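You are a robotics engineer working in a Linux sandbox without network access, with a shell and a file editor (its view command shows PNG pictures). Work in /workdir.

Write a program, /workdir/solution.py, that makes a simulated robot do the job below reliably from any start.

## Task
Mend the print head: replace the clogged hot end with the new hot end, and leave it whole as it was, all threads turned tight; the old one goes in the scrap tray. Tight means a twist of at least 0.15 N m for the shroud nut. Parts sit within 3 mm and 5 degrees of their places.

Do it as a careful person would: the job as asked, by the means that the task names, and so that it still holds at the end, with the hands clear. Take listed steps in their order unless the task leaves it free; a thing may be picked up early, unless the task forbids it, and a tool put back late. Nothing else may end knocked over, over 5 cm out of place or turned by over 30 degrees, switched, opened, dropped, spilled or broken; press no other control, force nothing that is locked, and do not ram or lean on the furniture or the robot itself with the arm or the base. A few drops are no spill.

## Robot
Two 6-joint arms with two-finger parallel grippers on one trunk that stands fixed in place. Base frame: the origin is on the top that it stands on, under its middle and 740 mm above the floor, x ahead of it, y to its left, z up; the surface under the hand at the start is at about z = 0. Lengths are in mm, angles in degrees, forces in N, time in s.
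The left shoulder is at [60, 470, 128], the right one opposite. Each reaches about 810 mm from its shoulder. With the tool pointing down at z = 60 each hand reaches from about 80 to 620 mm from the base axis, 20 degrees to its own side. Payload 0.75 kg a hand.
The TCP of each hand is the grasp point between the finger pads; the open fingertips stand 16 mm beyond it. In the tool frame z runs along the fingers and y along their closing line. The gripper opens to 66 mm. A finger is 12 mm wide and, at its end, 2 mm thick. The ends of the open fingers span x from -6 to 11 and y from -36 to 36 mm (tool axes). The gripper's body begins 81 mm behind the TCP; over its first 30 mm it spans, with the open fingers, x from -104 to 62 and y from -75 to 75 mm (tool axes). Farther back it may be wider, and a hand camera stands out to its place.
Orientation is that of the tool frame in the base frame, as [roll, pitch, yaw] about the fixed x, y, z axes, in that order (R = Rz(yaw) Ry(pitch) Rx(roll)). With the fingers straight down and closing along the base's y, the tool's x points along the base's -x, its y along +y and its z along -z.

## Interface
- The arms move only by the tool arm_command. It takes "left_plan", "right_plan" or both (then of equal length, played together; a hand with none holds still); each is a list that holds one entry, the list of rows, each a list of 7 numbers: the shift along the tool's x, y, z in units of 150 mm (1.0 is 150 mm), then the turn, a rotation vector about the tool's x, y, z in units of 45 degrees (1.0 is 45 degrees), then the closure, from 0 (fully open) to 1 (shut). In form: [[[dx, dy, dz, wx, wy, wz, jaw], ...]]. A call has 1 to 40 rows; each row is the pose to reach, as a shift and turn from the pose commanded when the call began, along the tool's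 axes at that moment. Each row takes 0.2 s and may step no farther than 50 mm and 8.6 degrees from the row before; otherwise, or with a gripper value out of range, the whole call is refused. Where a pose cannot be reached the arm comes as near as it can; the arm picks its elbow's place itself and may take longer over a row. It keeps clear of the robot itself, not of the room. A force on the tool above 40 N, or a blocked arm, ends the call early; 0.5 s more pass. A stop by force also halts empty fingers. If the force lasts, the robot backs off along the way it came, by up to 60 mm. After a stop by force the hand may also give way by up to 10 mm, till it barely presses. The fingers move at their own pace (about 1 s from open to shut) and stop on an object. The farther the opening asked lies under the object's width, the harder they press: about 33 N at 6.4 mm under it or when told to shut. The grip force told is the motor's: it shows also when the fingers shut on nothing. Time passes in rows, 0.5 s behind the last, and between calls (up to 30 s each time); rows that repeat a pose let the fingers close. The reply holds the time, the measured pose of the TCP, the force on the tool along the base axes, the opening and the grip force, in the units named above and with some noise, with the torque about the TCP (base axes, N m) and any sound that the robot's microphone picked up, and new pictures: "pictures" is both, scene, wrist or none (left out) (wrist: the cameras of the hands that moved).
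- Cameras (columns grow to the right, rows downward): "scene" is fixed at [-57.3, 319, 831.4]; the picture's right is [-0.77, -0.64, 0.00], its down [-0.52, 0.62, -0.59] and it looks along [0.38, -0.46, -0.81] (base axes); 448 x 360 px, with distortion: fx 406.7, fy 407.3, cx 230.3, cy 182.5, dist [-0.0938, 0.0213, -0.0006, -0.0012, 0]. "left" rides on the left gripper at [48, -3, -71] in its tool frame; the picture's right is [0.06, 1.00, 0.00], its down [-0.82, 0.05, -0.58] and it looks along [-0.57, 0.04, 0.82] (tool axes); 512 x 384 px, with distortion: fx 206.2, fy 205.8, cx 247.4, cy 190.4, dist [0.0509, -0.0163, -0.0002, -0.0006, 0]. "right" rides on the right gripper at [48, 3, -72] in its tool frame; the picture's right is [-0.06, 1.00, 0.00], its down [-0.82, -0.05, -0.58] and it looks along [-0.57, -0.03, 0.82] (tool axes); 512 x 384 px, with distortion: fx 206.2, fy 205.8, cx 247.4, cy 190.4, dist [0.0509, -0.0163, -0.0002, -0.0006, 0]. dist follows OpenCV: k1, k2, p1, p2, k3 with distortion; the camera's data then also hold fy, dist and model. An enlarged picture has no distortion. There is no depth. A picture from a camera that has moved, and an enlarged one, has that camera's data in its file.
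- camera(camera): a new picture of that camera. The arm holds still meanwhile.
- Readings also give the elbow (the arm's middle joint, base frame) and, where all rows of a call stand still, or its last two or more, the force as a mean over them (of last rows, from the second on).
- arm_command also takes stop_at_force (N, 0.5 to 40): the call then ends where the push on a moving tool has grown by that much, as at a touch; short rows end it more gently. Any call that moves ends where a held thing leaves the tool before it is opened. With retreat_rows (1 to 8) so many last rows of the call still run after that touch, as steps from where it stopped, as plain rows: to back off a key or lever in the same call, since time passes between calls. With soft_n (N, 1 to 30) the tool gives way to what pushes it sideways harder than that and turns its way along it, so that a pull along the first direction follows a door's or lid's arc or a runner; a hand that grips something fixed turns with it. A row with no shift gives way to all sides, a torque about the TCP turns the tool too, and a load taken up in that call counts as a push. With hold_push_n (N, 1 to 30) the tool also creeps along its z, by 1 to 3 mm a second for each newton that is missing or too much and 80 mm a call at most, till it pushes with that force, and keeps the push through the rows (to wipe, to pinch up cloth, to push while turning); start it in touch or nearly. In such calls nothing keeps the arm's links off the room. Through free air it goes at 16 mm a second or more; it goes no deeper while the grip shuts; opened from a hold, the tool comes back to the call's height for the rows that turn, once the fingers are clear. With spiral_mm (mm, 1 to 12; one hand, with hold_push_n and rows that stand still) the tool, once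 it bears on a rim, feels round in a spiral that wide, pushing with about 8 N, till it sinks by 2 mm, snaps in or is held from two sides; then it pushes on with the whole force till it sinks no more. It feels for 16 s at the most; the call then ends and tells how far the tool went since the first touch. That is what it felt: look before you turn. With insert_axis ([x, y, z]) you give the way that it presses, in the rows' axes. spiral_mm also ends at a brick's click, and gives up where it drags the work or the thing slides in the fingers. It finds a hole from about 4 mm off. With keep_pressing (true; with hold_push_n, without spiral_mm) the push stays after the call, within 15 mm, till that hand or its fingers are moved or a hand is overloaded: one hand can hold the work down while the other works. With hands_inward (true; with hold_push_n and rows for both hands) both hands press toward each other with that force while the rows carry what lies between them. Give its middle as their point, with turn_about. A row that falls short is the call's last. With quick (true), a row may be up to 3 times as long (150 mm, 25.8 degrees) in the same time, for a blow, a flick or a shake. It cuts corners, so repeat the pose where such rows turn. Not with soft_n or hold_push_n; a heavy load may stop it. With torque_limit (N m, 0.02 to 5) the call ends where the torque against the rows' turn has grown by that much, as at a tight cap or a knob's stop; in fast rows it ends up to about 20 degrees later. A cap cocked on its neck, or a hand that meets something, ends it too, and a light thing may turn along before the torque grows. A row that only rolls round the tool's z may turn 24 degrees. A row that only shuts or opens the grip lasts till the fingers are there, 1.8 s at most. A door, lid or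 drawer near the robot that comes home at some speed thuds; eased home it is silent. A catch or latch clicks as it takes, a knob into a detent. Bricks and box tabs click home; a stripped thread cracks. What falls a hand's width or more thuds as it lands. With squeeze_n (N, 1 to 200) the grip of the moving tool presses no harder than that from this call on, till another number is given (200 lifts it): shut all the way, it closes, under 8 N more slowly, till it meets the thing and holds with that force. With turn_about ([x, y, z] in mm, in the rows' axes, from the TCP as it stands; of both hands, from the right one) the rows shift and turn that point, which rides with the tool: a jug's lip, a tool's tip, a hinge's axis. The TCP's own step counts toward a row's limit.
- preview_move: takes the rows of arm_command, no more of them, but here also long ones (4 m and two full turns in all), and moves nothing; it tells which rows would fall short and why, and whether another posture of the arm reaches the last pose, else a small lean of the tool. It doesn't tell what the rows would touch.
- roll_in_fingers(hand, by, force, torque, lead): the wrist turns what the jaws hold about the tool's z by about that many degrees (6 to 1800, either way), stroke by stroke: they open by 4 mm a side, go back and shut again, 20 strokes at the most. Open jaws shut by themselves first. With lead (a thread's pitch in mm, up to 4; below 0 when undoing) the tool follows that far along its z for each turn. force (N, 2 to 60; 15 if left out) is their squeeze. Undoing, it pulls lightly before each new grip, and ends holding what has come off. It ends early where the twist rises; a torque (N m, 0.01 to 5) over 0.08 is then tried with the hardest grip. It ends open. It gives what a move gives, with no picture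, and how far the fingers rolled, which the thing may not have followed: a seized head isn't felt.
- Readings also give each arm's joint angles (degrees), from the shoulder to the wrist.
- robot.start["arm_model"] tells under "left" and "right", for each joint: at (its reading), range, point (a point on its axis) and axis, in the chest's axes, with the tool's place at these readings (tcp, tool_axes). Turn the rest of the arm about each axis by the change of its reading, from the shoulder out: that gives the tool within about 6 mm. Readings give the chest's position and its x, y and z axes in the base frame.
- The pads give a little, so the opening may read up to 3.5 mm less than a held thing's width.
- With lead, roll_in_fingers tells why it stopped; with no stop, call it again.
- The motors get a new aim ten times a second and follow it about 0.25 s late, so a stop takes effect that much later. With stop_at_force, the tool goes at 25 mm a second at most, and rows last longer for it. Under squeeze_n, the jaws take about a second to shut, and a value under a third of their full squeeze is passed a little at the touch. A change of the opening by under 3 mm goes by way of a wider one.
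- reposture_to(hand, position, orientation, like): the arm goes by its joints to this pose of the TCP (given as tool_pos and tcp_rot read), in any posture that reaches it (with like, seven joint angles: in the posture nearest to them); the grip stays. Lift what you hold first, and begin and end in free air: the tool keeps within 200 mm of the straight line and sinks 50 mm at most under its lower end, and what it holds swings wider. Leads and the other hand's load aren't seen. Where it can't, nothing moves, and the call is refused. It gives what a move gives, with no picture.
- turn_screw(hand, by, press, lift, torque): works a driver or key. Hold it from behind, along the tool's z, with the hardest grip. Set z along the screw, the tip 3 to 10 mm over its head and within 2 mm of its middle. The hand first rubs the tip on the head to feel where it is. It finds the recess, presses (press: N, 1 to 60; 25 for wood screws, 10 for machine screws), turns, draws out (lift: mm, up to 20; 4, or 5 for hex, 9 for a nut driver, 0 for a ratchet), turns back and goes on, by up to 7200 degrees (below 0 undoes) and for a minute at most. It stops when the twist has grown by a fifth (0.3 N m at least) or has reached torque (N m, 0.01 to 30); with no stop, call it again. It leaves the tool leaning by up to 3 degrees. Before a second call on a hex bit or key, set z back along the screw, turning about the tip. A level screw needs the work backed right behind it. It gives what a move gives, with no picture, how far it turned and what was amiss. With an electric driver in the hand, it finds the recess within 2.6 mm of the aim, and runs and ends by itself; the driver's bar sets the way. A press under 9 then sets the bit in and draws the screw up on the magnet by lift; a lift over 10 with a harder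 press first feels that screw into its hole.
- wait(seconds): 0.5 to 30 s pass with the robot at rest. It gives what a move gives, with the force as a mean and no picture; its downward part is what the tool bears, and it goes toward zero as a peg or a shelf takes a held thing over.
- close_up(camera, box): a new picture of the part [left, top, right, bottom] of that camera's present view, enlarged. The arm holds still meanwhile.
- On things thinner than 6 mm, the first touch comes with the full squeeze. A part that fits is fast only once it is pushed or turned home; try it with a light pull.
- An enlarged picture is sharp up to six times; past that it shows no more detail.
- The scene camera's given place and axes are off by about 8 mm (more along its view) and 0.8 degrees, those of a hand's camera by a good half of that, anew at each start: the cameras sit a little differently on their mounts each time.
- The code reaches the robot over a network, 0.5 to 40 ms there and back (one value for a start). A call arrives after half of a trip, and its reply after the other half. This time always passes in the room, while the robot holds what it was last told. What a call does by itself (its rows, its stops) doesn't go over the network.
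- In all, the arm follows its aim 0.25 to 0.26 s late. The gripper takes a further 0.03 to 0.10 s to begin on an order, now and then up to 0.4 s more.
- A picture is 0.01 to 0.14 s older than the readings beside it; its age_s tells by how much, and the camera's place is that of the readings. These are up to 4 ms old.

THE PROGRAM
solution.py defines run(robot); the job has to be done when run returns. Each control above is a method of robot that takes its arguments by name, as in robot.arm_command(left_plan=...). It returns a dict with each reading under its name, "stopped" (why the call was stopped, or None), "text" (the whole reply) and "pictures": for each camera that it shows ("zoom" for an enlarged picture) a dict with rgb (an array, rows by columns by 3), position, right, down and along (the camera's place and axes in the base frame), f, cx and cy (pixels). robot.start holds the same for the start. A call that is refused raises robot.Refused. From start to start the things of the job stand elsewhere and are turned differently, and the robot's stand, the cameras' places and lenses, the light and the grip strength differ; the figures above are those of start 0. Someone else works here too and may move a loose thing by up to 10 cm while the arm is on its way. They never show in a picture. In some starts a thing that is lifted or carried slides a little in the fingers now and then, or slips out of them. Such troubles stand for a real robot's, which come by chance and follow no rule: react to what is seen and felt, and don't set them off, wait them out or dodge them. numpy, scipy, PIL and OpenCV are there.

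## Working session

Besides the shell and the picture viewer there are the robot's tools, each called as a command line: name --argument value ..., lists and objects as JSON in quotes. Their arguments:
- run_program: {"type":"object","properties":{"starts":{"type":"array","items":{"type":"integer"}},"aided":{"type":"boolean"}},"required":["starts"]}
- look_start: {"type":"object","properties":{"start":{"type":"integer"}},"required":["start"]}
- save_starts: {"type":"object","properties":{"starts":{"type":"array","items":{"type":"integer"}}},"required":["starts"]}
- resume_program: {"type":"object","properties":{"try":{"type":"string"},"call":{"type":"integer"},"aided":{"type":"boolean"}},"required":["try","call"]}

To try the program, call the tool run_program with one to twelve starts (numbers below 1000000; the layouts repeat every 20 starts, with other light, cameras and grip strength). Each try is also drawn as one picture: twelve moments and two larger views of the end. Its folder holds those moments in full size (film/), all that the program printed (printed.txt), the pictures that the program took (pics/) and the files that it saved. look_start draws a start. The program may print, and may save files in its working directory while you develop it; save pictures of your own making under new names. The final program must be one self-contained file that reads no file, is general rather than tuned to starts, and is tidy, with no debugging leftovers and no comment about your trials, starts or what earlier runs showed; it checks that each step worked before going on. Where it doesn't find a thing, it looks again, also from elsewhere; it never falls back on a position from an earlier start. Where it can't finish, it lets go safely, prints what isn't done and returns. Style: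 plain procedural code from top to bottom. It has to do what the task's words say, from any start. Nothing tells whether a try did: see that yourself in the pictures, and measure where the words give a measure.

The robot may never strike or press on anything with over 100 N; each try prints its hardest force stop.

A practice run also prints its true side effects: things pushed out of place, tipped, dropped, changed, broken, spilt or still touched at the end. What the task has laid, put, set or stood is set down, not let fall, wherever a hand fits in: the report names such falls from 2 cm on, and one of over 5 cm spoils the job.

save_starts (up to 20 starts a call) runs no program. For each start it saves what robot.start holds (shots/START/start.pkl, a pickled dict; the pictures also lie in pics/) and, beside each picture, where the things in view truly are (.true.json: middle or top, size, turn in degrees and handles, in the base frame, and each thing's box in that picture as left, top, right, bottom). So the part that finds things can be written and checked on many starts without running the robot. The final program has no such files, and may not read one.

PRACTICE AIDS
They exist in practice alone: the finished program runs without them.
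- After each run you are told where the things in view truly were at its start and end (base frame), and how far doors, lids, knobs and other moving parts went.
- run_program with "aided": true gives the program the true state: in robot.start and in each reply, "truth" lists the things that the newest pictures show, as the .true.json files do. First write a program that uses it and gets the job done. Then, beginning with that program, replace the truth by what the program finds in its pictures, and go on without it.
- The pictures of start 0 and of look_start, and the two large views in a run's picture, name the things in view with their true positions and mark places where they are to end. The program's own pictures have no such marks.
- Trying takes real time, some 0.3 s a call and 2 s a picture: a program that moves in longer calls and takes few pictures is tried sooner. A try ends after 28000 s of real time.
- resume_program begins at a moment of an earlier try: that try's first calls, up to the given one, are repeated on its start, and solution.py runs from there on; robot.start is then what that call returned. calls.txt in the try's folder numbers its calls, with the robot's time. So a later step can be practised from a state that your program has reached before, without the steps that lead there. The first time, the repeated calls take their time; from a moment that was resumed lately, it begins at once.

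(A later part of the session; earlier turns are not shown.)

```bash
cd /workdir; ls; wc -l src/*; cat build.sh; cat src/[a-y]_*.py > solution.py; python -c "import solution"; grep "measure.*clogged" runs/035_start55/notes.txt | head -50
```

```text
build.sh
dev
old
pics
runs
shots
solution.py
src
start0
  143 src/a_geom.py
  124 src/b_model.py
  197 src/c_fit.py
  214 src/d_arm.py
  243 src/e_see.py
  226 src/f_way.py
  282 src/g_job.py
   81 src/h_run.py
 1510 total
#!/bin/bash
cd /workdir; cat src/[a-y]_*.py dev/hooks.py dev/$1.py > solution.py; python -c "import ast;ast.parse(open('solution.py').read());exec(open('solution.py').read())"
[267 623s] measure #90 clogged hot end(head) 0.89 o0.92 -> [0.2 0.7 0.2] [0.2 0.2 0.2]
[270 625s] measure #92 clogged hot end(head) 0.88 o0.93 -> [ 0.  -0.3 -0.3] [ 0.1 -0.3 -0.2]
[287 653s] measure #95 clogged hot end(None) o0.80 0.82 0.88 o0.84 -> [-1.7  0.5 -0.6] [90.   0.3  0.6]
[287 653s] measure #95 clogged hot end(None) o0.83 0.88 0.82 o0.84 -> [-1.4 -0.6 -0.6] [0.  0.5 0.2]
[287 653s] measure #95 clogged hot end(None) 0.79 0.88 o0.84 -> [-0.2  1.9 -2.3] [110.1   0.2   0.6]
[287 653s] measure #95 clogged hot end(None) 0.54 0.54 0.64 0.81 0.88 o0.84 -> [ 8.   0.6 -9.5] [ 99.2 -13.7  14.5]
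[287 653s] measure #95 clogged hot end(None) 0.69 0.8 0.88 o0.84 -> [  2.9   0.  -15.3] [ 99.4  14.1 -13.4]
[287 653s] measure #95 clogged hot end(None) 0.82 0.88 o0.85 -> [-0.9 -1.1 -3.5] [70.   0.3  0.5]
[287 653s] measure #95 clogged hot end(None) 0.61 0.61 0.55 0.8 0.88 o0.84 -> [-1.3  3.  -2.5] [132.1   0.    0.7]
[287 653s] measure #95 clogged hot end(None) 0.62 0.54 0.59 0.81 0.88 o0.85 -> [ 6.  -2.6 -9.8] [ 79.2 -13.   13.8]
[287 653s] measure #95 clogged hot end(None) 0.8 0.88 o0.85 -> [  2.9  -5.6 -15.2] [ 79.4  13.6 -12.8]
[287 653s] measure #95 clogged hot end(None) 0.38 0.33 0.34 0.4 -> NONE
[287 653s] measure #95 clogged hot end(None) 0.48 0.88 0.82 o0.84 -> [-2.  -0.6 -3.2] [  0.  -14.5   0.2]
[289 682s] measure #96 clogged hot end(table) 0.73 0.74 0.65 0.74 0.85 o0.90 -> [0.1 0.1 0.5] [90.7 -0.   0.1]
[292 688s] measure #98 clogged hot end(None) o0.86 0.84 0.92 o0.86 -> [-1.1  0.2 -0.2] [89.8 -0.1  0.1]
[292 688s] measure #98 clogged hot end(None) 0.26 0.27 0.27 0.26 -> NONE
[294 692s] measure #99 clogged hot end(table) 0.73 0.73 0.6 0.73 0.87 o0.88 -> [-0.2  0.3 -0.3] [89.3  0.1  0. ]
[297 697s] measure #101 clogged hot end(None) o0.72 0.24 0.65 0.58 0.7 0.77 o0.83 -> [0.1 1.4 4.7] [91.1 10.3 13.2]
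[297 697s] measure #101 clogged hot end(None) 0.39 0.28 0.55 0.64 0.74 o0.85 -> [ 3.1 -0.5  7.9] [ 91.  -14.7  -9.2]
[297 697s] measure #101 clogged hot end(None) 0.23 0.23 0.23 0.36 -> NONE
[297 697s] measure #101 clogged hot end(None) o0.81 0.76 0.75 0.61 0.46 0.87 o0.84 -> [-0.2  0.3  4.6] [91.4 -1.8  1.7]
[297 697s] measure #101 clogged hot end(None) 0.45 0.58 0.64 0.61 0.53 o0.81 -> [ 5.5  1.6 14.4] [-5.5 -2.9 -0.2]
[297 697s] measure #101 clogged hot end(None) 0.22 0.29 0.65 0.83 0.68 o0.80 -> [-1.2  4.7 -1.3] [ 2.9 15.1  2.1]
[297 697s] measure #101 clogged hot end(None) 0.7 0.7 0.59 0.6 0.68 o0.83 -> [-0.6  0.3  4.8] [-8.1 -1.2 -1.7]
[297 697s] measure #101 clogged hot end(None) 0.32 0.62 0.64 0.65 0.76 o0.76 -> [-2.   3.9 -3.9] [114.4  15.2  12.2]
[297 697s] measure #101 clogged hot end(None) 0.15 0.2 0.45 0.18 -> NONE
[297 697s] measure #101 clogged hot end(None) 0.49 0.52 0.54 0.54 -> NONE
[297 697s] measure #101 clogged hot end(None) 0.44 0.6 0.61 0.57 0.59 o0.81 -> [ 5.3 -3.  12.9] [13.6 -1.6 -3.4]
[297 697s] measure #101 clogged hot end(None) 0.65 0.72 0.57 0.65 0.82 o0.88 -> [0.7 1.6 2.8] [73.1 -3.4  4.8]
[297 697s] measure #101 clogged hot end(None) 0.41 0.55 0.39 0.61 0.61 o0.79 -> [-0.1  1.5 -2.1] [10.8 23.6 10.9]
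[299 716s] measure #102 clogged hot end(table) 0.56 0.6 0.43 0.38 0.81 o0.75 -> [-0.4 -0.3 -5.3] [88.6  1.5 -1.5]
[303 725s] measure #104 clogged hot end(None) o0.75 0.84 0.86 o0.82 -> [-1.5 -0.9  0.1] [ 0.  -1.  -0.1]
[303 725s] measure #104 clogged hot end(None) 0.34 0.45 0.45 0.45 -> NONE
[303 725s] measure #104 clogged hot end(None) 0.33 0.32 0.3 0.3 -> NONE
[303 725s] measure #104 clogged hot end(None) o0.79 0.86 0.86 o0.82 -> [ -4.6 -16.  -10.2] [-16.1  15.4 -14.4]
[303 725s] measure #104 clogged hot end(None) 0.85 0.85 o0.82 -> [-0.6 -1.7 -2.3] [16.5 -0.9 -0.4]
[303 725s] measure #104 clogged hot end(None) 0.67 0.63 0.85 0.85 o0.83 -> [-13.6 -28.4  -3.3] [-39.2  20.8 -28. ]
[303 725s] measure #104 clogged hot end(None) 0.86 0.85 o0.84 -> [ 0.1  1.7 -5.5] [-22.9  -0.2  -1. ]
[303 725s] measure #104 clogged hot end(None) 0.4 0.43 0.66 0.68 0.69 o0.82 -> [-16.8   9.   30.2] [ 30.  -12.7   3.2]
[303 725s] measure #104 clogged hot end(None) 0.82 0.85 o0.84 -> [ 1.3 -8.4 -0.1] [49.  -0.4  1. ]
[303 725s] measure #104 clogged hot end(None) 0.85 0.85 o0.82 -> [ -4.5  -9.8 -12.8] [  4.2  18.  -14.5]
[303 725s] measure #104 clogged hot end(None) 0.59 0.68 0.6 0.85 0.86 o0.83 -> [  7.2 -10.1  -6.6] [-14.8 -17.3  14.4]
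[303 725s] measure #104 clogged hot end(None) 0.85 0.86 o0.83 -> [-2.2 -0.8  0.4] [-2.9 -1.  -0.2]
[303 725s] measure #104 clogged hot end(None) 0.56 0.7 0.6 0.85 0.86 o0.82 -> [ 7.7 -7.3 -9.4] [  4.8 -19.8  14. ]
[306 760s] measure #106 clogged hot end(None) o0.79 0.71 0.8 0.84 o0.78 -> [-4.3  0.1 -0.5] [89.8  0.3  0.1]
[306 760s] measure #106 clogged hot end(None) o0.76 0.55 0.53 0.52 0.71 0.68 o0.77 -> [ 1.7  0.  -7.9] [  7.8 -12.9  -0. ]
[306 760s] measure #106 clogged hot end(None) 0.55 0.8 0.84 o0.78 -> [-4.2  1.  -2.4] [109.8   0.3   0.2]
[306 760s] measure #106 clogged hot end(None) 0.56 0.8 0.84 o0.78 -> [-5.5  0.3 -0.5] [89.8  0.3  0.1]
[306 760s] measure #106 clogged hot end(None) 0.39 0.8 0.84 o0.78 -> [ -2.8  -0.2 -13.3] [ 99.1  14.2 -13.7]
[306 760s] measure #106 clogged hot end(None) 0.51 0.61 0.63 0.8 0.84 o0.78 -> [-4.9  2.5 -2.7] [131.8   0.3   0.3]
```

```bash
cd /workdir; cat src/a_geom.py src/b_model.py src/c_fit.py
```

```text
"""Mends the print head: swaps its clogged hot end for the new one and puts the old one in the scrap tray.

Things are found by their paint and measured by fitting the edges of their shapes to enlarged pictures.
The print head's fixture is the reference for where the hands truly are. The steps are listed in run, at the end.
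"""
import cv2
import numpy as np
from numpy.linalg import inv
from scipy.ndimage import gaussian_filter1d
from scipy.optimize import least_squares
from scipy.spatial.transform import Rotation


# ---------------------------------------------------------------- poses (4 x 4, mm and degrees)

def pose(shift=(0, 0, 0), turn=(0, 0, 0)):
    T = np.eye(4)
    T[:3, :3] = cv2.Rodrigues(np.radians(np.array(turn, float)))[0]
    T[:3, 3] = shift
    return T


def raised(T, height):
    return pose((0, 0, height)) @ T


def turned(T, pivot, turn):
    return pose(pivot, turn) @ pose(np.negative(pivot)) @ T


def apply(T, points):
    return np.asarray(points, float) @ T[:3, :3].T + T[:3, 3]


def turn_of(T):
    return Rotation.from_matrix(T[:3, :3]).as_rotvec(degrees=True)


def yaw_of(T):
    return np.degrees(np.arctan2(T[1, 0] - T[0, 1], T[0, 0] + T[1, 1]))


def tilt_of(T):
    return np.degrees(np.arccos(np.clip(T[2, 2], -1, 1)))


def apart(first, second):
    """The distance and the angle between two poses."""
    change = inv(first) @ second
    return np.array([norm(change[:3, 3]), norm(turn_of(change))])


def wrap(angle, period=360):
    return (angle + period / 2) % period - period / 2


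def norm(v):
    return np.linalg.norm(v, axis=-1)


def unit(v):
    return v / np.maximum(norm(v), 1e-9)[..., None]


# ---------------------------------------------------------------- solids

def loft(paint, low, high, weight=1.0, spacing=2.0):
    """A solid between two rings of points, with its face planes and sample points on its edges."""
    low, high = np.array(low, float), np.array(high, float)
    up = unit(np.cross(low - low.mean(0), np.roll(low, -1, 0) - low.mean(0)).sum(0))
    if up @ (high - low).mean(0) < 0:
        low, high, up = low[::-1], high[::-1], -up
    low_next, high_next = np.roll(low, -1, 0), np.roll(high, -1, 0)
    sides = unit(np.cross(high_next - low, high - low_next))
    edges = []
    for i, side in enumerate(sides):
        edges += [(low[i], low_next[i], -up, side), (high[i], high_next[i], up, side),
                  (low[i], high[i], sides[i - 1], side)]
    samples = []
    for a, b, first, second in edges:
        count = int(norm(b - a) / spacing + 0.87)
        samples += [(a + (b - a) * (k + 0.5) / count, unit(b - a), first, second) for k in range(count)]
    normals = np.vstack([sides, up, -up])
    offsets = (normals * np.vstack([low, high[0], low[0]])).sum(1)
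    return dict(paint=paint, normals=normals, offsets=offsets, samples=np.array(samples).reshape(-1, 4, 3),
                corners=np.vstack([low, high]), weight=weight)


def prism(paint, outline, z0, z1, **options):
    return loft(paint, [(x, y, z0) for x, y in outline], [(x, y, z1) for x, y in outline], **options)


def box(paint, x0, x1, y0, y1, z0, z1, **options):
    return prism(paint, [(x0, y0), (x1, y0), (x1, y1), (x0, y1)], z0, z1, **options)


def ring(radius, x=0.0, y=0.0, count=20):
    angles = np.arange(count) * 2 * np.pi / count
    return np.c_[x + radius * np.cos(angles), y + radius * np.sin(angles)]


def rod(paint, x0, x1, radius, height, **options):
    """A cylinder along x."""
    return loft(paint, *[[(x, y, z) for y, z in ring(radius, 0, height)] for x in (x0, x1)], **options)


def body(*solids):
    """Joins solids; edges buried in another solid, or flush with one of the same paint, are left out."""
    samples, paints, weights = [], [], []
    for solid in solids:
        keep = np.full(len(solid["samples"]), solid["weight"] > 0)
        for other in solids:
            if other is not solid:
                outside = (solid["samples"][:, 0] @ other["normals"].T - other["offsets"]).max(1)
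                keep &= outside > (0.05 if other["paint"] == solid["paint"] else -0.05)
        samples.append(solid["samples"][keep])
        paints.append(np.full(keep.sum(), solid["paint"]))
        weights.append(np.full(keep.sum(), solid["weight"]))
    return dict(solids=solids, samples=np.vstack(samples), paints=np.concatenate(paints),
                weights=np.concatenate(weights), corners=np.vstack([s["corners"] for s in solids]))


def cast(origin, rays, scene, shrink=0.0):
    """Distance (in ray lengths) and paint of the first solid that each ray meets."""
    nearest = np.full(len(rays), np.inf)
    paints = np.full(len(rays), BEIGE)
    for shape, T in scene:
        start, local = apply(inv(T), origin), rays @ T[:3, :3]
        for solid in shape["solids"]:
            slope = local @ solid["normals"].T + 1e-12
            reach = (solid["offsets"] - shrink - solid["normals"] @ start) / slope
            enter = np.where(slope < 0, reach, 0).max(1)
            hit = (enter < np.where(slope > 0, reach, np.inf).min(1)) & (enter < nearest)
            nearest[hit], paints[hit] = enter[hit], solid["paint"]
    return nearest, paints


def corners_of(group):
    return np.vstack([apply(T, shape["corners"]) for shape, T in group])


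def moved(T, group):
    return [(shape, T @ local) for shape, local in group]


# ---------------------------------------------------------------- the things of the job

# Paints, as log(red / green), log(blue / green) and log brightness. The table is beige.
BEIGE, STEEL, GREY, BLACK, TEAL, ORANGE, YELLOW, BLUE, RED, PURPLE = range(10)
PAINTS = np.array([(0.14, -0.24, 5.1), (0.09, -0.07, 5.1), (0.08, -0.06, 4.9), (0.10, -0.13, 3.8), (-0.65, -0.10, 4.6),
                   (0.60, -0.60, 4.8), (0.23, -0.88, 4.7), (-0.40, 0.45, 4.5), (1.15, -0.22, 3.9), (0.48, 0.58, 4.6)])
COLOUR_SPREAD = np.array([0.04, 0.04, 0.25])

# The head's frame lies on the table midway between the two studs, x from the nozzle to the neck.
# A part's frame has the same axes and lies in its underside, below where it is gripped.
SIDES = (1, -1)
STUD_Y, THREAD_PITCH, THREAD_LENGTH = 29.0, 0.8, 5.0

# The parts have some play on the fixture, so its own edges weigh more than theirs.
FIXTURE = body(
    box(STEEL, -103.5, 33.6, -61.5, 61.5, 9.05, 9.15, weight=4, spacing=3),
    box(GREY, -90.5, 22.2, -42.2, 42.2, 15.9, 16, weight=4, spacing=3),
    *[prism(BLACK, ring(1.75, x, 53.1 * s, 12), 13.04, 13.06, weight=4, spacing=1)
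      for x in (-93.25, 23.1) for s in SIDES],
    *[box(GREY, -6.9, 6.9, 22.2 * s, 35.8 * s, 18, 34.9, weight=1.6, spacing=3) for s in SIDES],
    *[box(GREY, x - 4.1, x + 4.1, 11.6 * s, 19.9 * s, 18, 40.5, weight=1.6, spacing=3)
      for x in (-44.1, -12.1) for s in SIDES],
    *[prism(GREY, ring(2.55, 0, STUD_Y * s, 12), 35, 68.5, weight=1.2, spacing=3) for s in SIDES])

NUT = body(
    prism(ORANGE, ring(10.49 + 0.47 * np.cos(np.arange(48) * np.pi / 3), count=48), 4.2, 13.67),
    prism(ORANGE, ring(6.94), 0.1, 4.3),
    prism(ORANGE, ring(2.9, count=12), 0, 0.02),
    prism(YELLOW, ring(4.42), 14, 14.02))

SHROUD = body(
    box(TEAL, -35.15, -23, -26, 26, 14, 17.15),
    box(TEAL, -34.6, -32.4, -23, 23, 4, 16),
    box(TEAL, 15, 32, -37, 37, 13.1, 16.8),
    *[box(TEAL, -34.6, 12.7, 26 * s, 23.6 * s, 0, 16) for s in SIDES],
    *[box(TEAL, -35.15, 15.5, 26 * s, 17 * s, 14, 17.15) for s in SIDES],
    *[box(TEAL, -19 + 6.85 * k, -16 + 6.85 * k, -18, 18, 14, 17.15, spacing=4) for k in range(5)])

FAN = body(box(BLACK, -20, 20, -20, 20, 0, 10), prism(STEEL, ring(7.75), 10, 10.02))

CLAMP = body(
    box(YELLOW, -7, 7, -37, 37, 0, 15.9),
    *[prism(YELLOW, ring(3.2, 0, STUD_Y * s, 12), z, z + 0.02) for z in (-0.08, 15.96) for s in SIDES])


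def scrap_tray():
    def outline(inset, z):
        x, y, cut = 55 - inset, 75.1 - inset, 5 - 0.58 * inset
        return [(a * s, b * s, z) for s in SIDES for a, b in ((x, cut - y), (x, y - cut), (x - cut, y), (cut - x, y))]

    def wall(k, inset, z):
        outer, inner = outline(inset, z), outline(inset + 2.3, z)
        return [outer[k - 1], outer[k], inner[k], inner[k - 1]]

    return body(loft(PURPLE, outline(2.9, 0.1), outline(2.9, 4), weight=0),
                *[loft(PURPLE, wall(k, 1.9, 0), wall(k, 0, 24), spacing=5) for k in range(8)])


def hot_end(block):
    return body(
        *[box(RED, -18.05 + 3.45 * k, -16.5 + 3.45 * k, -11, 11, 0.1, 21.9, weight=0.3 if k % 10 else 1, spacing=4)
          for k in range(11)],
        rod(RED, -17.8, 36.1, 5.75, 11), rod(RED, 36.1, 42.1, 9.8, 11), rod(BLACK, 42.1, 46.1, 3.8, 11),
        box(block, -45.55, -24.5, -9.55, 9.55, 0.5, 21.5), rod(YELLOW, -54, -45.55, 2, 11, weight=0))


def fingers(opening):
    """Both fingers in the tool's frame."""
    def section(side, z, x0, x1, inner, outer):
        return [(x, side * (opening / 2 + y), z) for x, y in ((x0, inner), (x1, inner), (x1, outer), (x0, outer))]

    solids = []
    for side in SIDES:
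        tip, middle = section(side, 16, -1.46, 8.61, -0.08, 1.5), section(side, -14, -11.97, 14.29, 2.9, 15.7)
        solids += [loft(BLACK, tip, middle, spacing=0.7),
                   loft(BLACK, middle, section(side, -50, -25, 23, 6, 36), weight=0, spacing=50)]
    return body(*solids)


# keys: the paints that give a thing away; middle, area: of the patch that the first one shows.
# period: the turn after which it looks the same; flips: turns about a level axis that make no difference.
# near_misses: poses that its edges fit almost as well.
# home: its place in the head; lead_in: where (x, z) it is lined up on the way there.
# stands: frames that are upright while it stands on an end.
# ways: the hand's turns that grip it; rolls: turns that show it other sides of about the same width.
# tips, ahead: where the fingertips and the TCP then are; width, gap: the opening on it and round it.
def nut(side):
    return dict(shape=NUT, keys=[ORANGE], middle=(0, 0, 9), area=380, period=45, threaded=True,
                near_misses=[pose(turn=(0, 0, 15 * s)) for s in SIDES],
                home=pose((0, STUD_Y * side, 55)), lead_in=[(0, 18.5)],
                ways=range(0, 360, 45), tips=4, ahead=0.8, width=22, gap=33)


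def end(block, flips):
    quarter, *flips = [turned(np.eye(4), (0, 0, 11), (angle, 0, 0)) for angle in (90, *flips)]
    return dict(shape=hot_end(block), keys=[RED, block], middle=(0, 0, 11), area=1400, period=360, flips=flips,
                near_misses=[pose((3.45 * s, 0, 0)) for s in SIDES],
                home=pose((-28, 0, 18)), lead_in=[(0, 27), (0, 10)],
                ways=(180, 0), rolls=[quarter], tips=8, ahead=2.5, width=22, gap=33)


THINGS = {
    "head": dict(shape=FIXTURE, keys=[TEAL, ORANGE], middle=(-23, 0, 52), area=3000, period=360,
                 near_misses=[pose((x, y, 0)) for x, y in ring(14, count=6)]),
    "tray": dict(shape=scrap_tray(), keys=[PURPLE], middle=(0, 0, 12), area=18000, period=180),
    "left nut": nut(1),
    "right nut": nut(-1),
    "shroud": dict(shape=SHROUD, keys=[TEAL], middle=(0, 0, 9), area=3200, period=360,
                   near_misses=[pose((3 * s, 0, 0)) for s in SIDES],
                   home=pose((-23, 0, 38)), lead_in=[(0, 22.5)], ways=(180, 0), tips=4, ahead=3.5, width=52, gap=66),
    "fan": dict(shape=FAN, keys=[BLACK], middle=(0, 0, 5), area=1600, period=90,
                home=pose((-28.1, 0, 40.9)), lead_in=[(-2.5, 14), (-0.4, 7)],
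                ways=(180, 0), rolls=[pose(turn=(0, 0, 90))], tips=3, ahead=3.5, width=40, gap=54),
    "clamp": dict(shape=CLAMP, keys=[YELLOW], middle=(0, 0, 8), area=1300, period=180,
                  flips=[pose((0, 0, 15.9), (0, 180, 0))],
                  home=pose((0, 0, 35.2)), lead_in=[(0, 38.5)], stands=[pose(turn=(90 * s, 0, 0)) for s in SIDES],
                  ways=(-90, 90), rolls=[pose((-8, 0, 8), (0, 90, 0))], tips=7.5, ahead=3.5, width=14, gap=26),
    "clogged hot end": end(BLACK, (90, 180, 270)),
    "new hot end": end(BLUE, (180,)),
}
NUTS = ["right nut", "left nut"]
COVERS = ["shroud", "fan", "clamp"]


# ---------------------------------------------------------------- fitting shapes to pictures

NEAR, FAR = (16, 8, 5, 3), (44, 24, 10, 5, 3)  # how many pixels off an edge is looked for, round by round


def make_view(picture, camera_pose=None):
    given = np.eye(4)
    given[:3, :3] = Rotation.from_matrix(np.c_[picture["right"], picture["down"], picture["along"]]).as_matrix()
    given[:3, 3] = picture["position"]
    return dict(rgb=picture["rgb"].astype(np.float32), f=picture["f"], centre=np.array([picture["cx"], picture["cy"]]),
                given=given, T=given if camera_pose is None else camera_pose, fingers=[])


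def project(view, points):
    local = apply(inv(view["T"]), points)
    return view["f"] * local[..., :2] / np.maximum(local[..., 2:], 1.0) + view["centre"]


def rays_of(view, pixels):
    flat = (np.asarray(pixels, float) - view["centre"]) / view["f"]
    return np.concatenate([flat, np.ones_like(flat[..., :1])], -1) @ view["T"][:3, :3].T


def on_level(view, pixels, z):
    """Where the pixels' rays meet the level plane at height z."""
    rays, eye = rays_of(view, pixels), view["T"][:3, 3]
    return eye + rays * (z - eye[2]) / np.minimum(rays[..., 2:], -1e-3)


def in_picture(view, pixels, border=0):
    return (pixels >= border).all(-1) & (pixels <= np.array(view["rgb"].shape[1::-1]) - 1 - border).all(-1)


def paints_of(view):
    """The nearest paint for each pixel."""
    logs = np.log(cv2.GaussianBlur(view["rgb"], (0, 0), 0.7) + 15.0)
    colours = np.stack([logs[..., 0] - logs[..., 1], logs[..., 2] - logs[..., 1], logs.mean(-1)], -1)
    return norm((colours[:, :, None] - PAINTS) * [1, 1, 0.3]).argmin(2)


def visible_edges(view, group, others, creases):
    """Edge points of the group that the view should show: place, picture normal, colour step, weight."""
    eye = view["T"][:3, 3]
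    samples = np.vstack([shape["samples"] @ T[:3, :3].T + np.outer([1, 0, 0, 0], T[:3, 3]) for shape, T in group])
    paints = np.concatenate([shape["paints"] for shape, _ in group])
    weights = np.concatenate([shape["weights"] for shape, _ in group])
    facing = np.einsum("nij,nj->ni", samples[:, 2:], unit(eye - samples[:, 0]))
    outline = (facing > 0).sum(1) == 1
    crease = creases & (facing.min(1) > 0.08) & ((samples[:, 2] * samples[:, 3]).sum(1) < 0.7)
    pixels = project(view, samples[:, 0])
    keep = (outline | crease) & in_picture(view, pixels, 4)
    scene = group + others + moved(view["T"], view["fingers"])
    keep[keep] = cast(eye, samples[keep, 0] - eye, scene, 0.1)[0] > 0.997
    samples, paints, weights, outline, pixels = (a[keep] for a in (samples, paints, weights, outline, pixels))
    points = samples[:, 0]
    normals = unit(project(view, points + 0.1 * samples[:, 1]) - pixels) @ np.array([[0.0, 1], [-1, 0]])
    outward = project(view, points + 0.1 * (samples[:, 2] + samples[:, 3])) - pixels
    normals *= np.where((normals * outward).sum(1) < 0, -1, 1)[:, None]
    beside = np.vstack([pixels + 1.5 * normals, pixels - 1.5 * normals])
    depth, found = cast(eye, rays_of(view, beside), scene)
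    clear = depth.reshape(2, -1).min(0) > apply(inv(view["T"]), points)[:, 2] - 6
    steps = np.where(outline[:, None], PAINTS[found[:len(points)]] - PAINTS[paints], 0.0)
    return points[clear], normals[clear], steps[clear], weights[clear]


def edge_responses(view, pixels, normals, steps, reach):
    """How much the picture looks like each expected edge, pixel by pixel along its normal."""
    along = np.arange(-reach - 6, reach + 7)[None, :, None] * normals[:, None]
    profile = 0
    for side in (-2, -1, 0, 1, 2):
        grid = (pixels[:, None] + along + side * normals[:, None, ::-1] * [1, -1]).astype(np.float32)
        profile = profile + cv2.remap(view["rgb"], grid, None, cv2.INTER_LINEAR, borderMode=cv2.BORDER_REPLICATE) / 5
    slope = gaussian_filter1d(profile, 1.0, axis=1, order=1) / (gaussian_filter1d(profile, 5.0, axis=1) + 15)
    slope = np.stack([slope[..., 0] - slope[..., 1], slope[..., 2] - slope[..., 1], slope.mean(-1)], -1)[:, 6:-6]
    scaled = steps / COLOUR_SPREAD
    known = norm(scaled) > 2
    signed = np.einsum("nkc,nc->nk", slope / COLOUR_SPREAD, scaled) / np.maximum(norm(scaled), 1)[:, None] ** 2
    return np.where(known[:, None], np.maximum(signed, 0) * 4, np.abs(slope[..., 2]) * 6), known


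def edge_candidates(response):
    """Offsets and strengths of the peaks in each row of responses."""
    left, middle, right = response[:, :-2], response[:, 1:-1], response[:, 2:]
    peak = (middle > left) & (middle >= right) & (middle > 0.15)
    fine = 0.5 * (right - left) / np.maximum(2 * middle - left - right, 1e-6)
    offsets = np.arange(middle.shape[1]) - middle.shape[1] // 2 + np.where(peak, fine, 0)
    return offsets, np.where(peak, np.tanh(1.5 * middle), 0)


def edge_jacobian(view, points, normals, frame):
    """Pixels along each normal for a shift (mm) and turn (degrees) along the frame's own axes."""
    local = apply(inv(view["T"]), points)
    pull = np.c_[normals, -(normals * local[:, :2]).sum(1) / local[:, 2]] * view["f"] / local[:, 2:]
    pull = pull @ view["T"][:3, :3].T @ frame[:3, :3]
    return np.c_[pull, np.radians(np.cross(apply(inv(frame), points), pull))]


def match_edges(view, group, others, frame, reach, creases=True):
    points, normals, steps, weights = visible_edges(view, group, others, creases)
    if len(points) < 8:
        return None
    response, known = edge_responses(view, project(view, points), normals, steps, reach)
    offsets, strengths = edge_candidates(response)
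    return dict(J=edge_jacobian(view, points, normals, frame), offsets=offsets, strengths=strengths,
                weights=weights * np.where(known, 1.0, 0.5), normals=normals)


def nearest_peaks(match, slid, width):
    gaps = match["offsets"] - slid[:, None]
    merit = match["strengths"] * np.exp(-0.5 * (gaps / width) ** 2)
    best = (np.arange(len(gaps)), merit.argmax(1))
    return gaps[best], merit[best]


def best_slide(match, reach):
    """The plain shift in the picture that brings most edges onto peaks."""
    strengths = gaussian_filter1d(match["strengths"], 2.0, axis=1, mode="constant") * match["weights"][:, None]
    slides = np.mgrid[-reach:reach + 1:2, -reach:reach + 1:2].reshape(2, -1).T
    slides = slides[norm(slides) <= reach]
    columns = np.rint(slides @ match["normals"].T).astype(int) + reach
    votes = strengths[np.arange(len(strengths)), columns].sum(1)
    return slides[np.argmax(votes * (1 - 0.15 * (norm(slides) / reach) ** 2))]


def fit(view, group, others, frame, slack, reaches, creases=True):
    """Moves a rigid group of shapes till its edges lie on those in the picture.

    slack holds the expected errors along and about the frame's axes.
    Returns the move (in base axes) and the share of edges found.
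    """
    total, prior = np.eye(4), np.diag(1.0 / np.array(slack, float) ** 2)
    for reach in reaches:
        here = total @ frame
        match = match_edges(view, moved(total, group), others, here, reach + 1, creases)
        if match is None:
            return np.eye(4), 0.0
        so_far = inv(frame) @ here
        so_far, step, J = np.r_[so_far[:3, 3], turn_of(so_far)], np.zeros(6), match["J"]
        if reach > 16:
            wanted = match["normals"] @ best_slide(match, reach)
            step = np.linalg.solve(J.T @ J / len(J) / 4 + prior, J.T @ wanted / len(J) / 4)
        for width in np.geomspace(0.6, 0.3, 8) * min(reach, 14):
            gaps, merit = nearest_peaks(match, J @ step, width)
            weights = merit * match["weights"] / max(width, 1.5) ** 2
            normal = J.T @ (J * weights[:, None]) + prior
            step += np.linalg.solve(normal, J.T @ (weights * gaps) - prior @ (so_far + step))
        total = here @ pose(step[:3], step[3:]) @ inv(frame)
    return total, np.average(np.minimum(1, 2 * nearest_peaks(match, J @ step, 1.2)[1]), weights=match["weights"])


def patches(view, others, key, level, size):
    """The middles of a paint's patches that no known shape explains, taken to lie at this level; best size first."""
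    mask = cv2.morphologyEx((paints_of(view) == key).astype(np.uint8), cv2.MORPH_CLOSE, np.ones((3, 3)))
    for shape, T in others + moved(view["T"], view["fingers"]):
        for solid in shape["solids"]:
            if solid["paint"] == key:
                fill_hull(mask, project(view, apply(T, solid["corners"])), 0, 4)
    _, _, stats, middles = cv2.connectedComponentsWithStats(mask)
    found = []
    for count, middle in zip(stats[1:, cv2.CC_STAT_AREA], middles[1:]):
        place, across, down = on_level(view, middle + [(0, 0), (1, 0), (0, 1)], level)
        ratio = count * norm(np.cross(across - place, down - place)) / size
        if count >= 8 and 0.15 < ratio < 6:
            found.append((abs(np.log(ratio)), place))
    return [place for _, place in sorted(found, key=lambda entry: entry[0])]


def fill_hull(picture, pixels, value, margin):
    outline = cv2.convexHull(np.clip(pixels, -9999, 9999).round().astype(np.int32))
    cv2.fillConvexPoly(picture, outline, float(value))
    cv2.polylines(picture, [outline], True, float(value), max(1, 2 * margin))


def likely_poses(view, group, others, keys, guesses, rest=None):
    """Ranks guesses by how well their key paints cover those seen; returns (overlap, pose), best first.

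    With rest, which moves a pose along the line of sight till it lies on something, they slide onto the paint first.
    """
    eye, spread = view["T"][:3, 3], project(view, np.vstack([apply(T, corners_of(group)) for T in guesses]))
    low, high = spread.min(0), spread.max(0)
    pixels = np.stack(np.meshgrid(*np.linspace(1.15 * low - 0.15 * high, 1.15 * high - 0.15 * low, 52).T), -1)
    pixels = pixels[in_picture(view, pixels)].round().astype(int)
    rays, paints = rays_of(view, pixels), paints_of(view)[pixels[:, 1], pixels[:, 0]]
    front, known = cast(eye, rays, others + moved(view["T"], view["fingers"]))
    there = (paints == keys[0]) & (paints != known)
    ranked = []
    for T in guesses:
        for slides_left in range(2 if rest else 0, -1, -1):
            depth, drawn = cast(eye, rays, moved(T, group))
            here, second = ((depth < front) & (drawn == key) for key in (keys[0], keys[-1]))
            if slides_left and here.any() and there.any():
                T = rest(pose((rays[there].mean(0) - rays[here].mean(0)) * depth[here].mean()) @ T)
        overlap = (here & (paints == keys[0])).sum() / max(1, (here | there).sum())
        ranked.append((overlap * min(1, ((paints[second] == keys[-1]).sum() + 2) / (0.4 * second.sum() + 2)), T))
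    return sorted(ranked, key=lambda entry: -entry[0])
```

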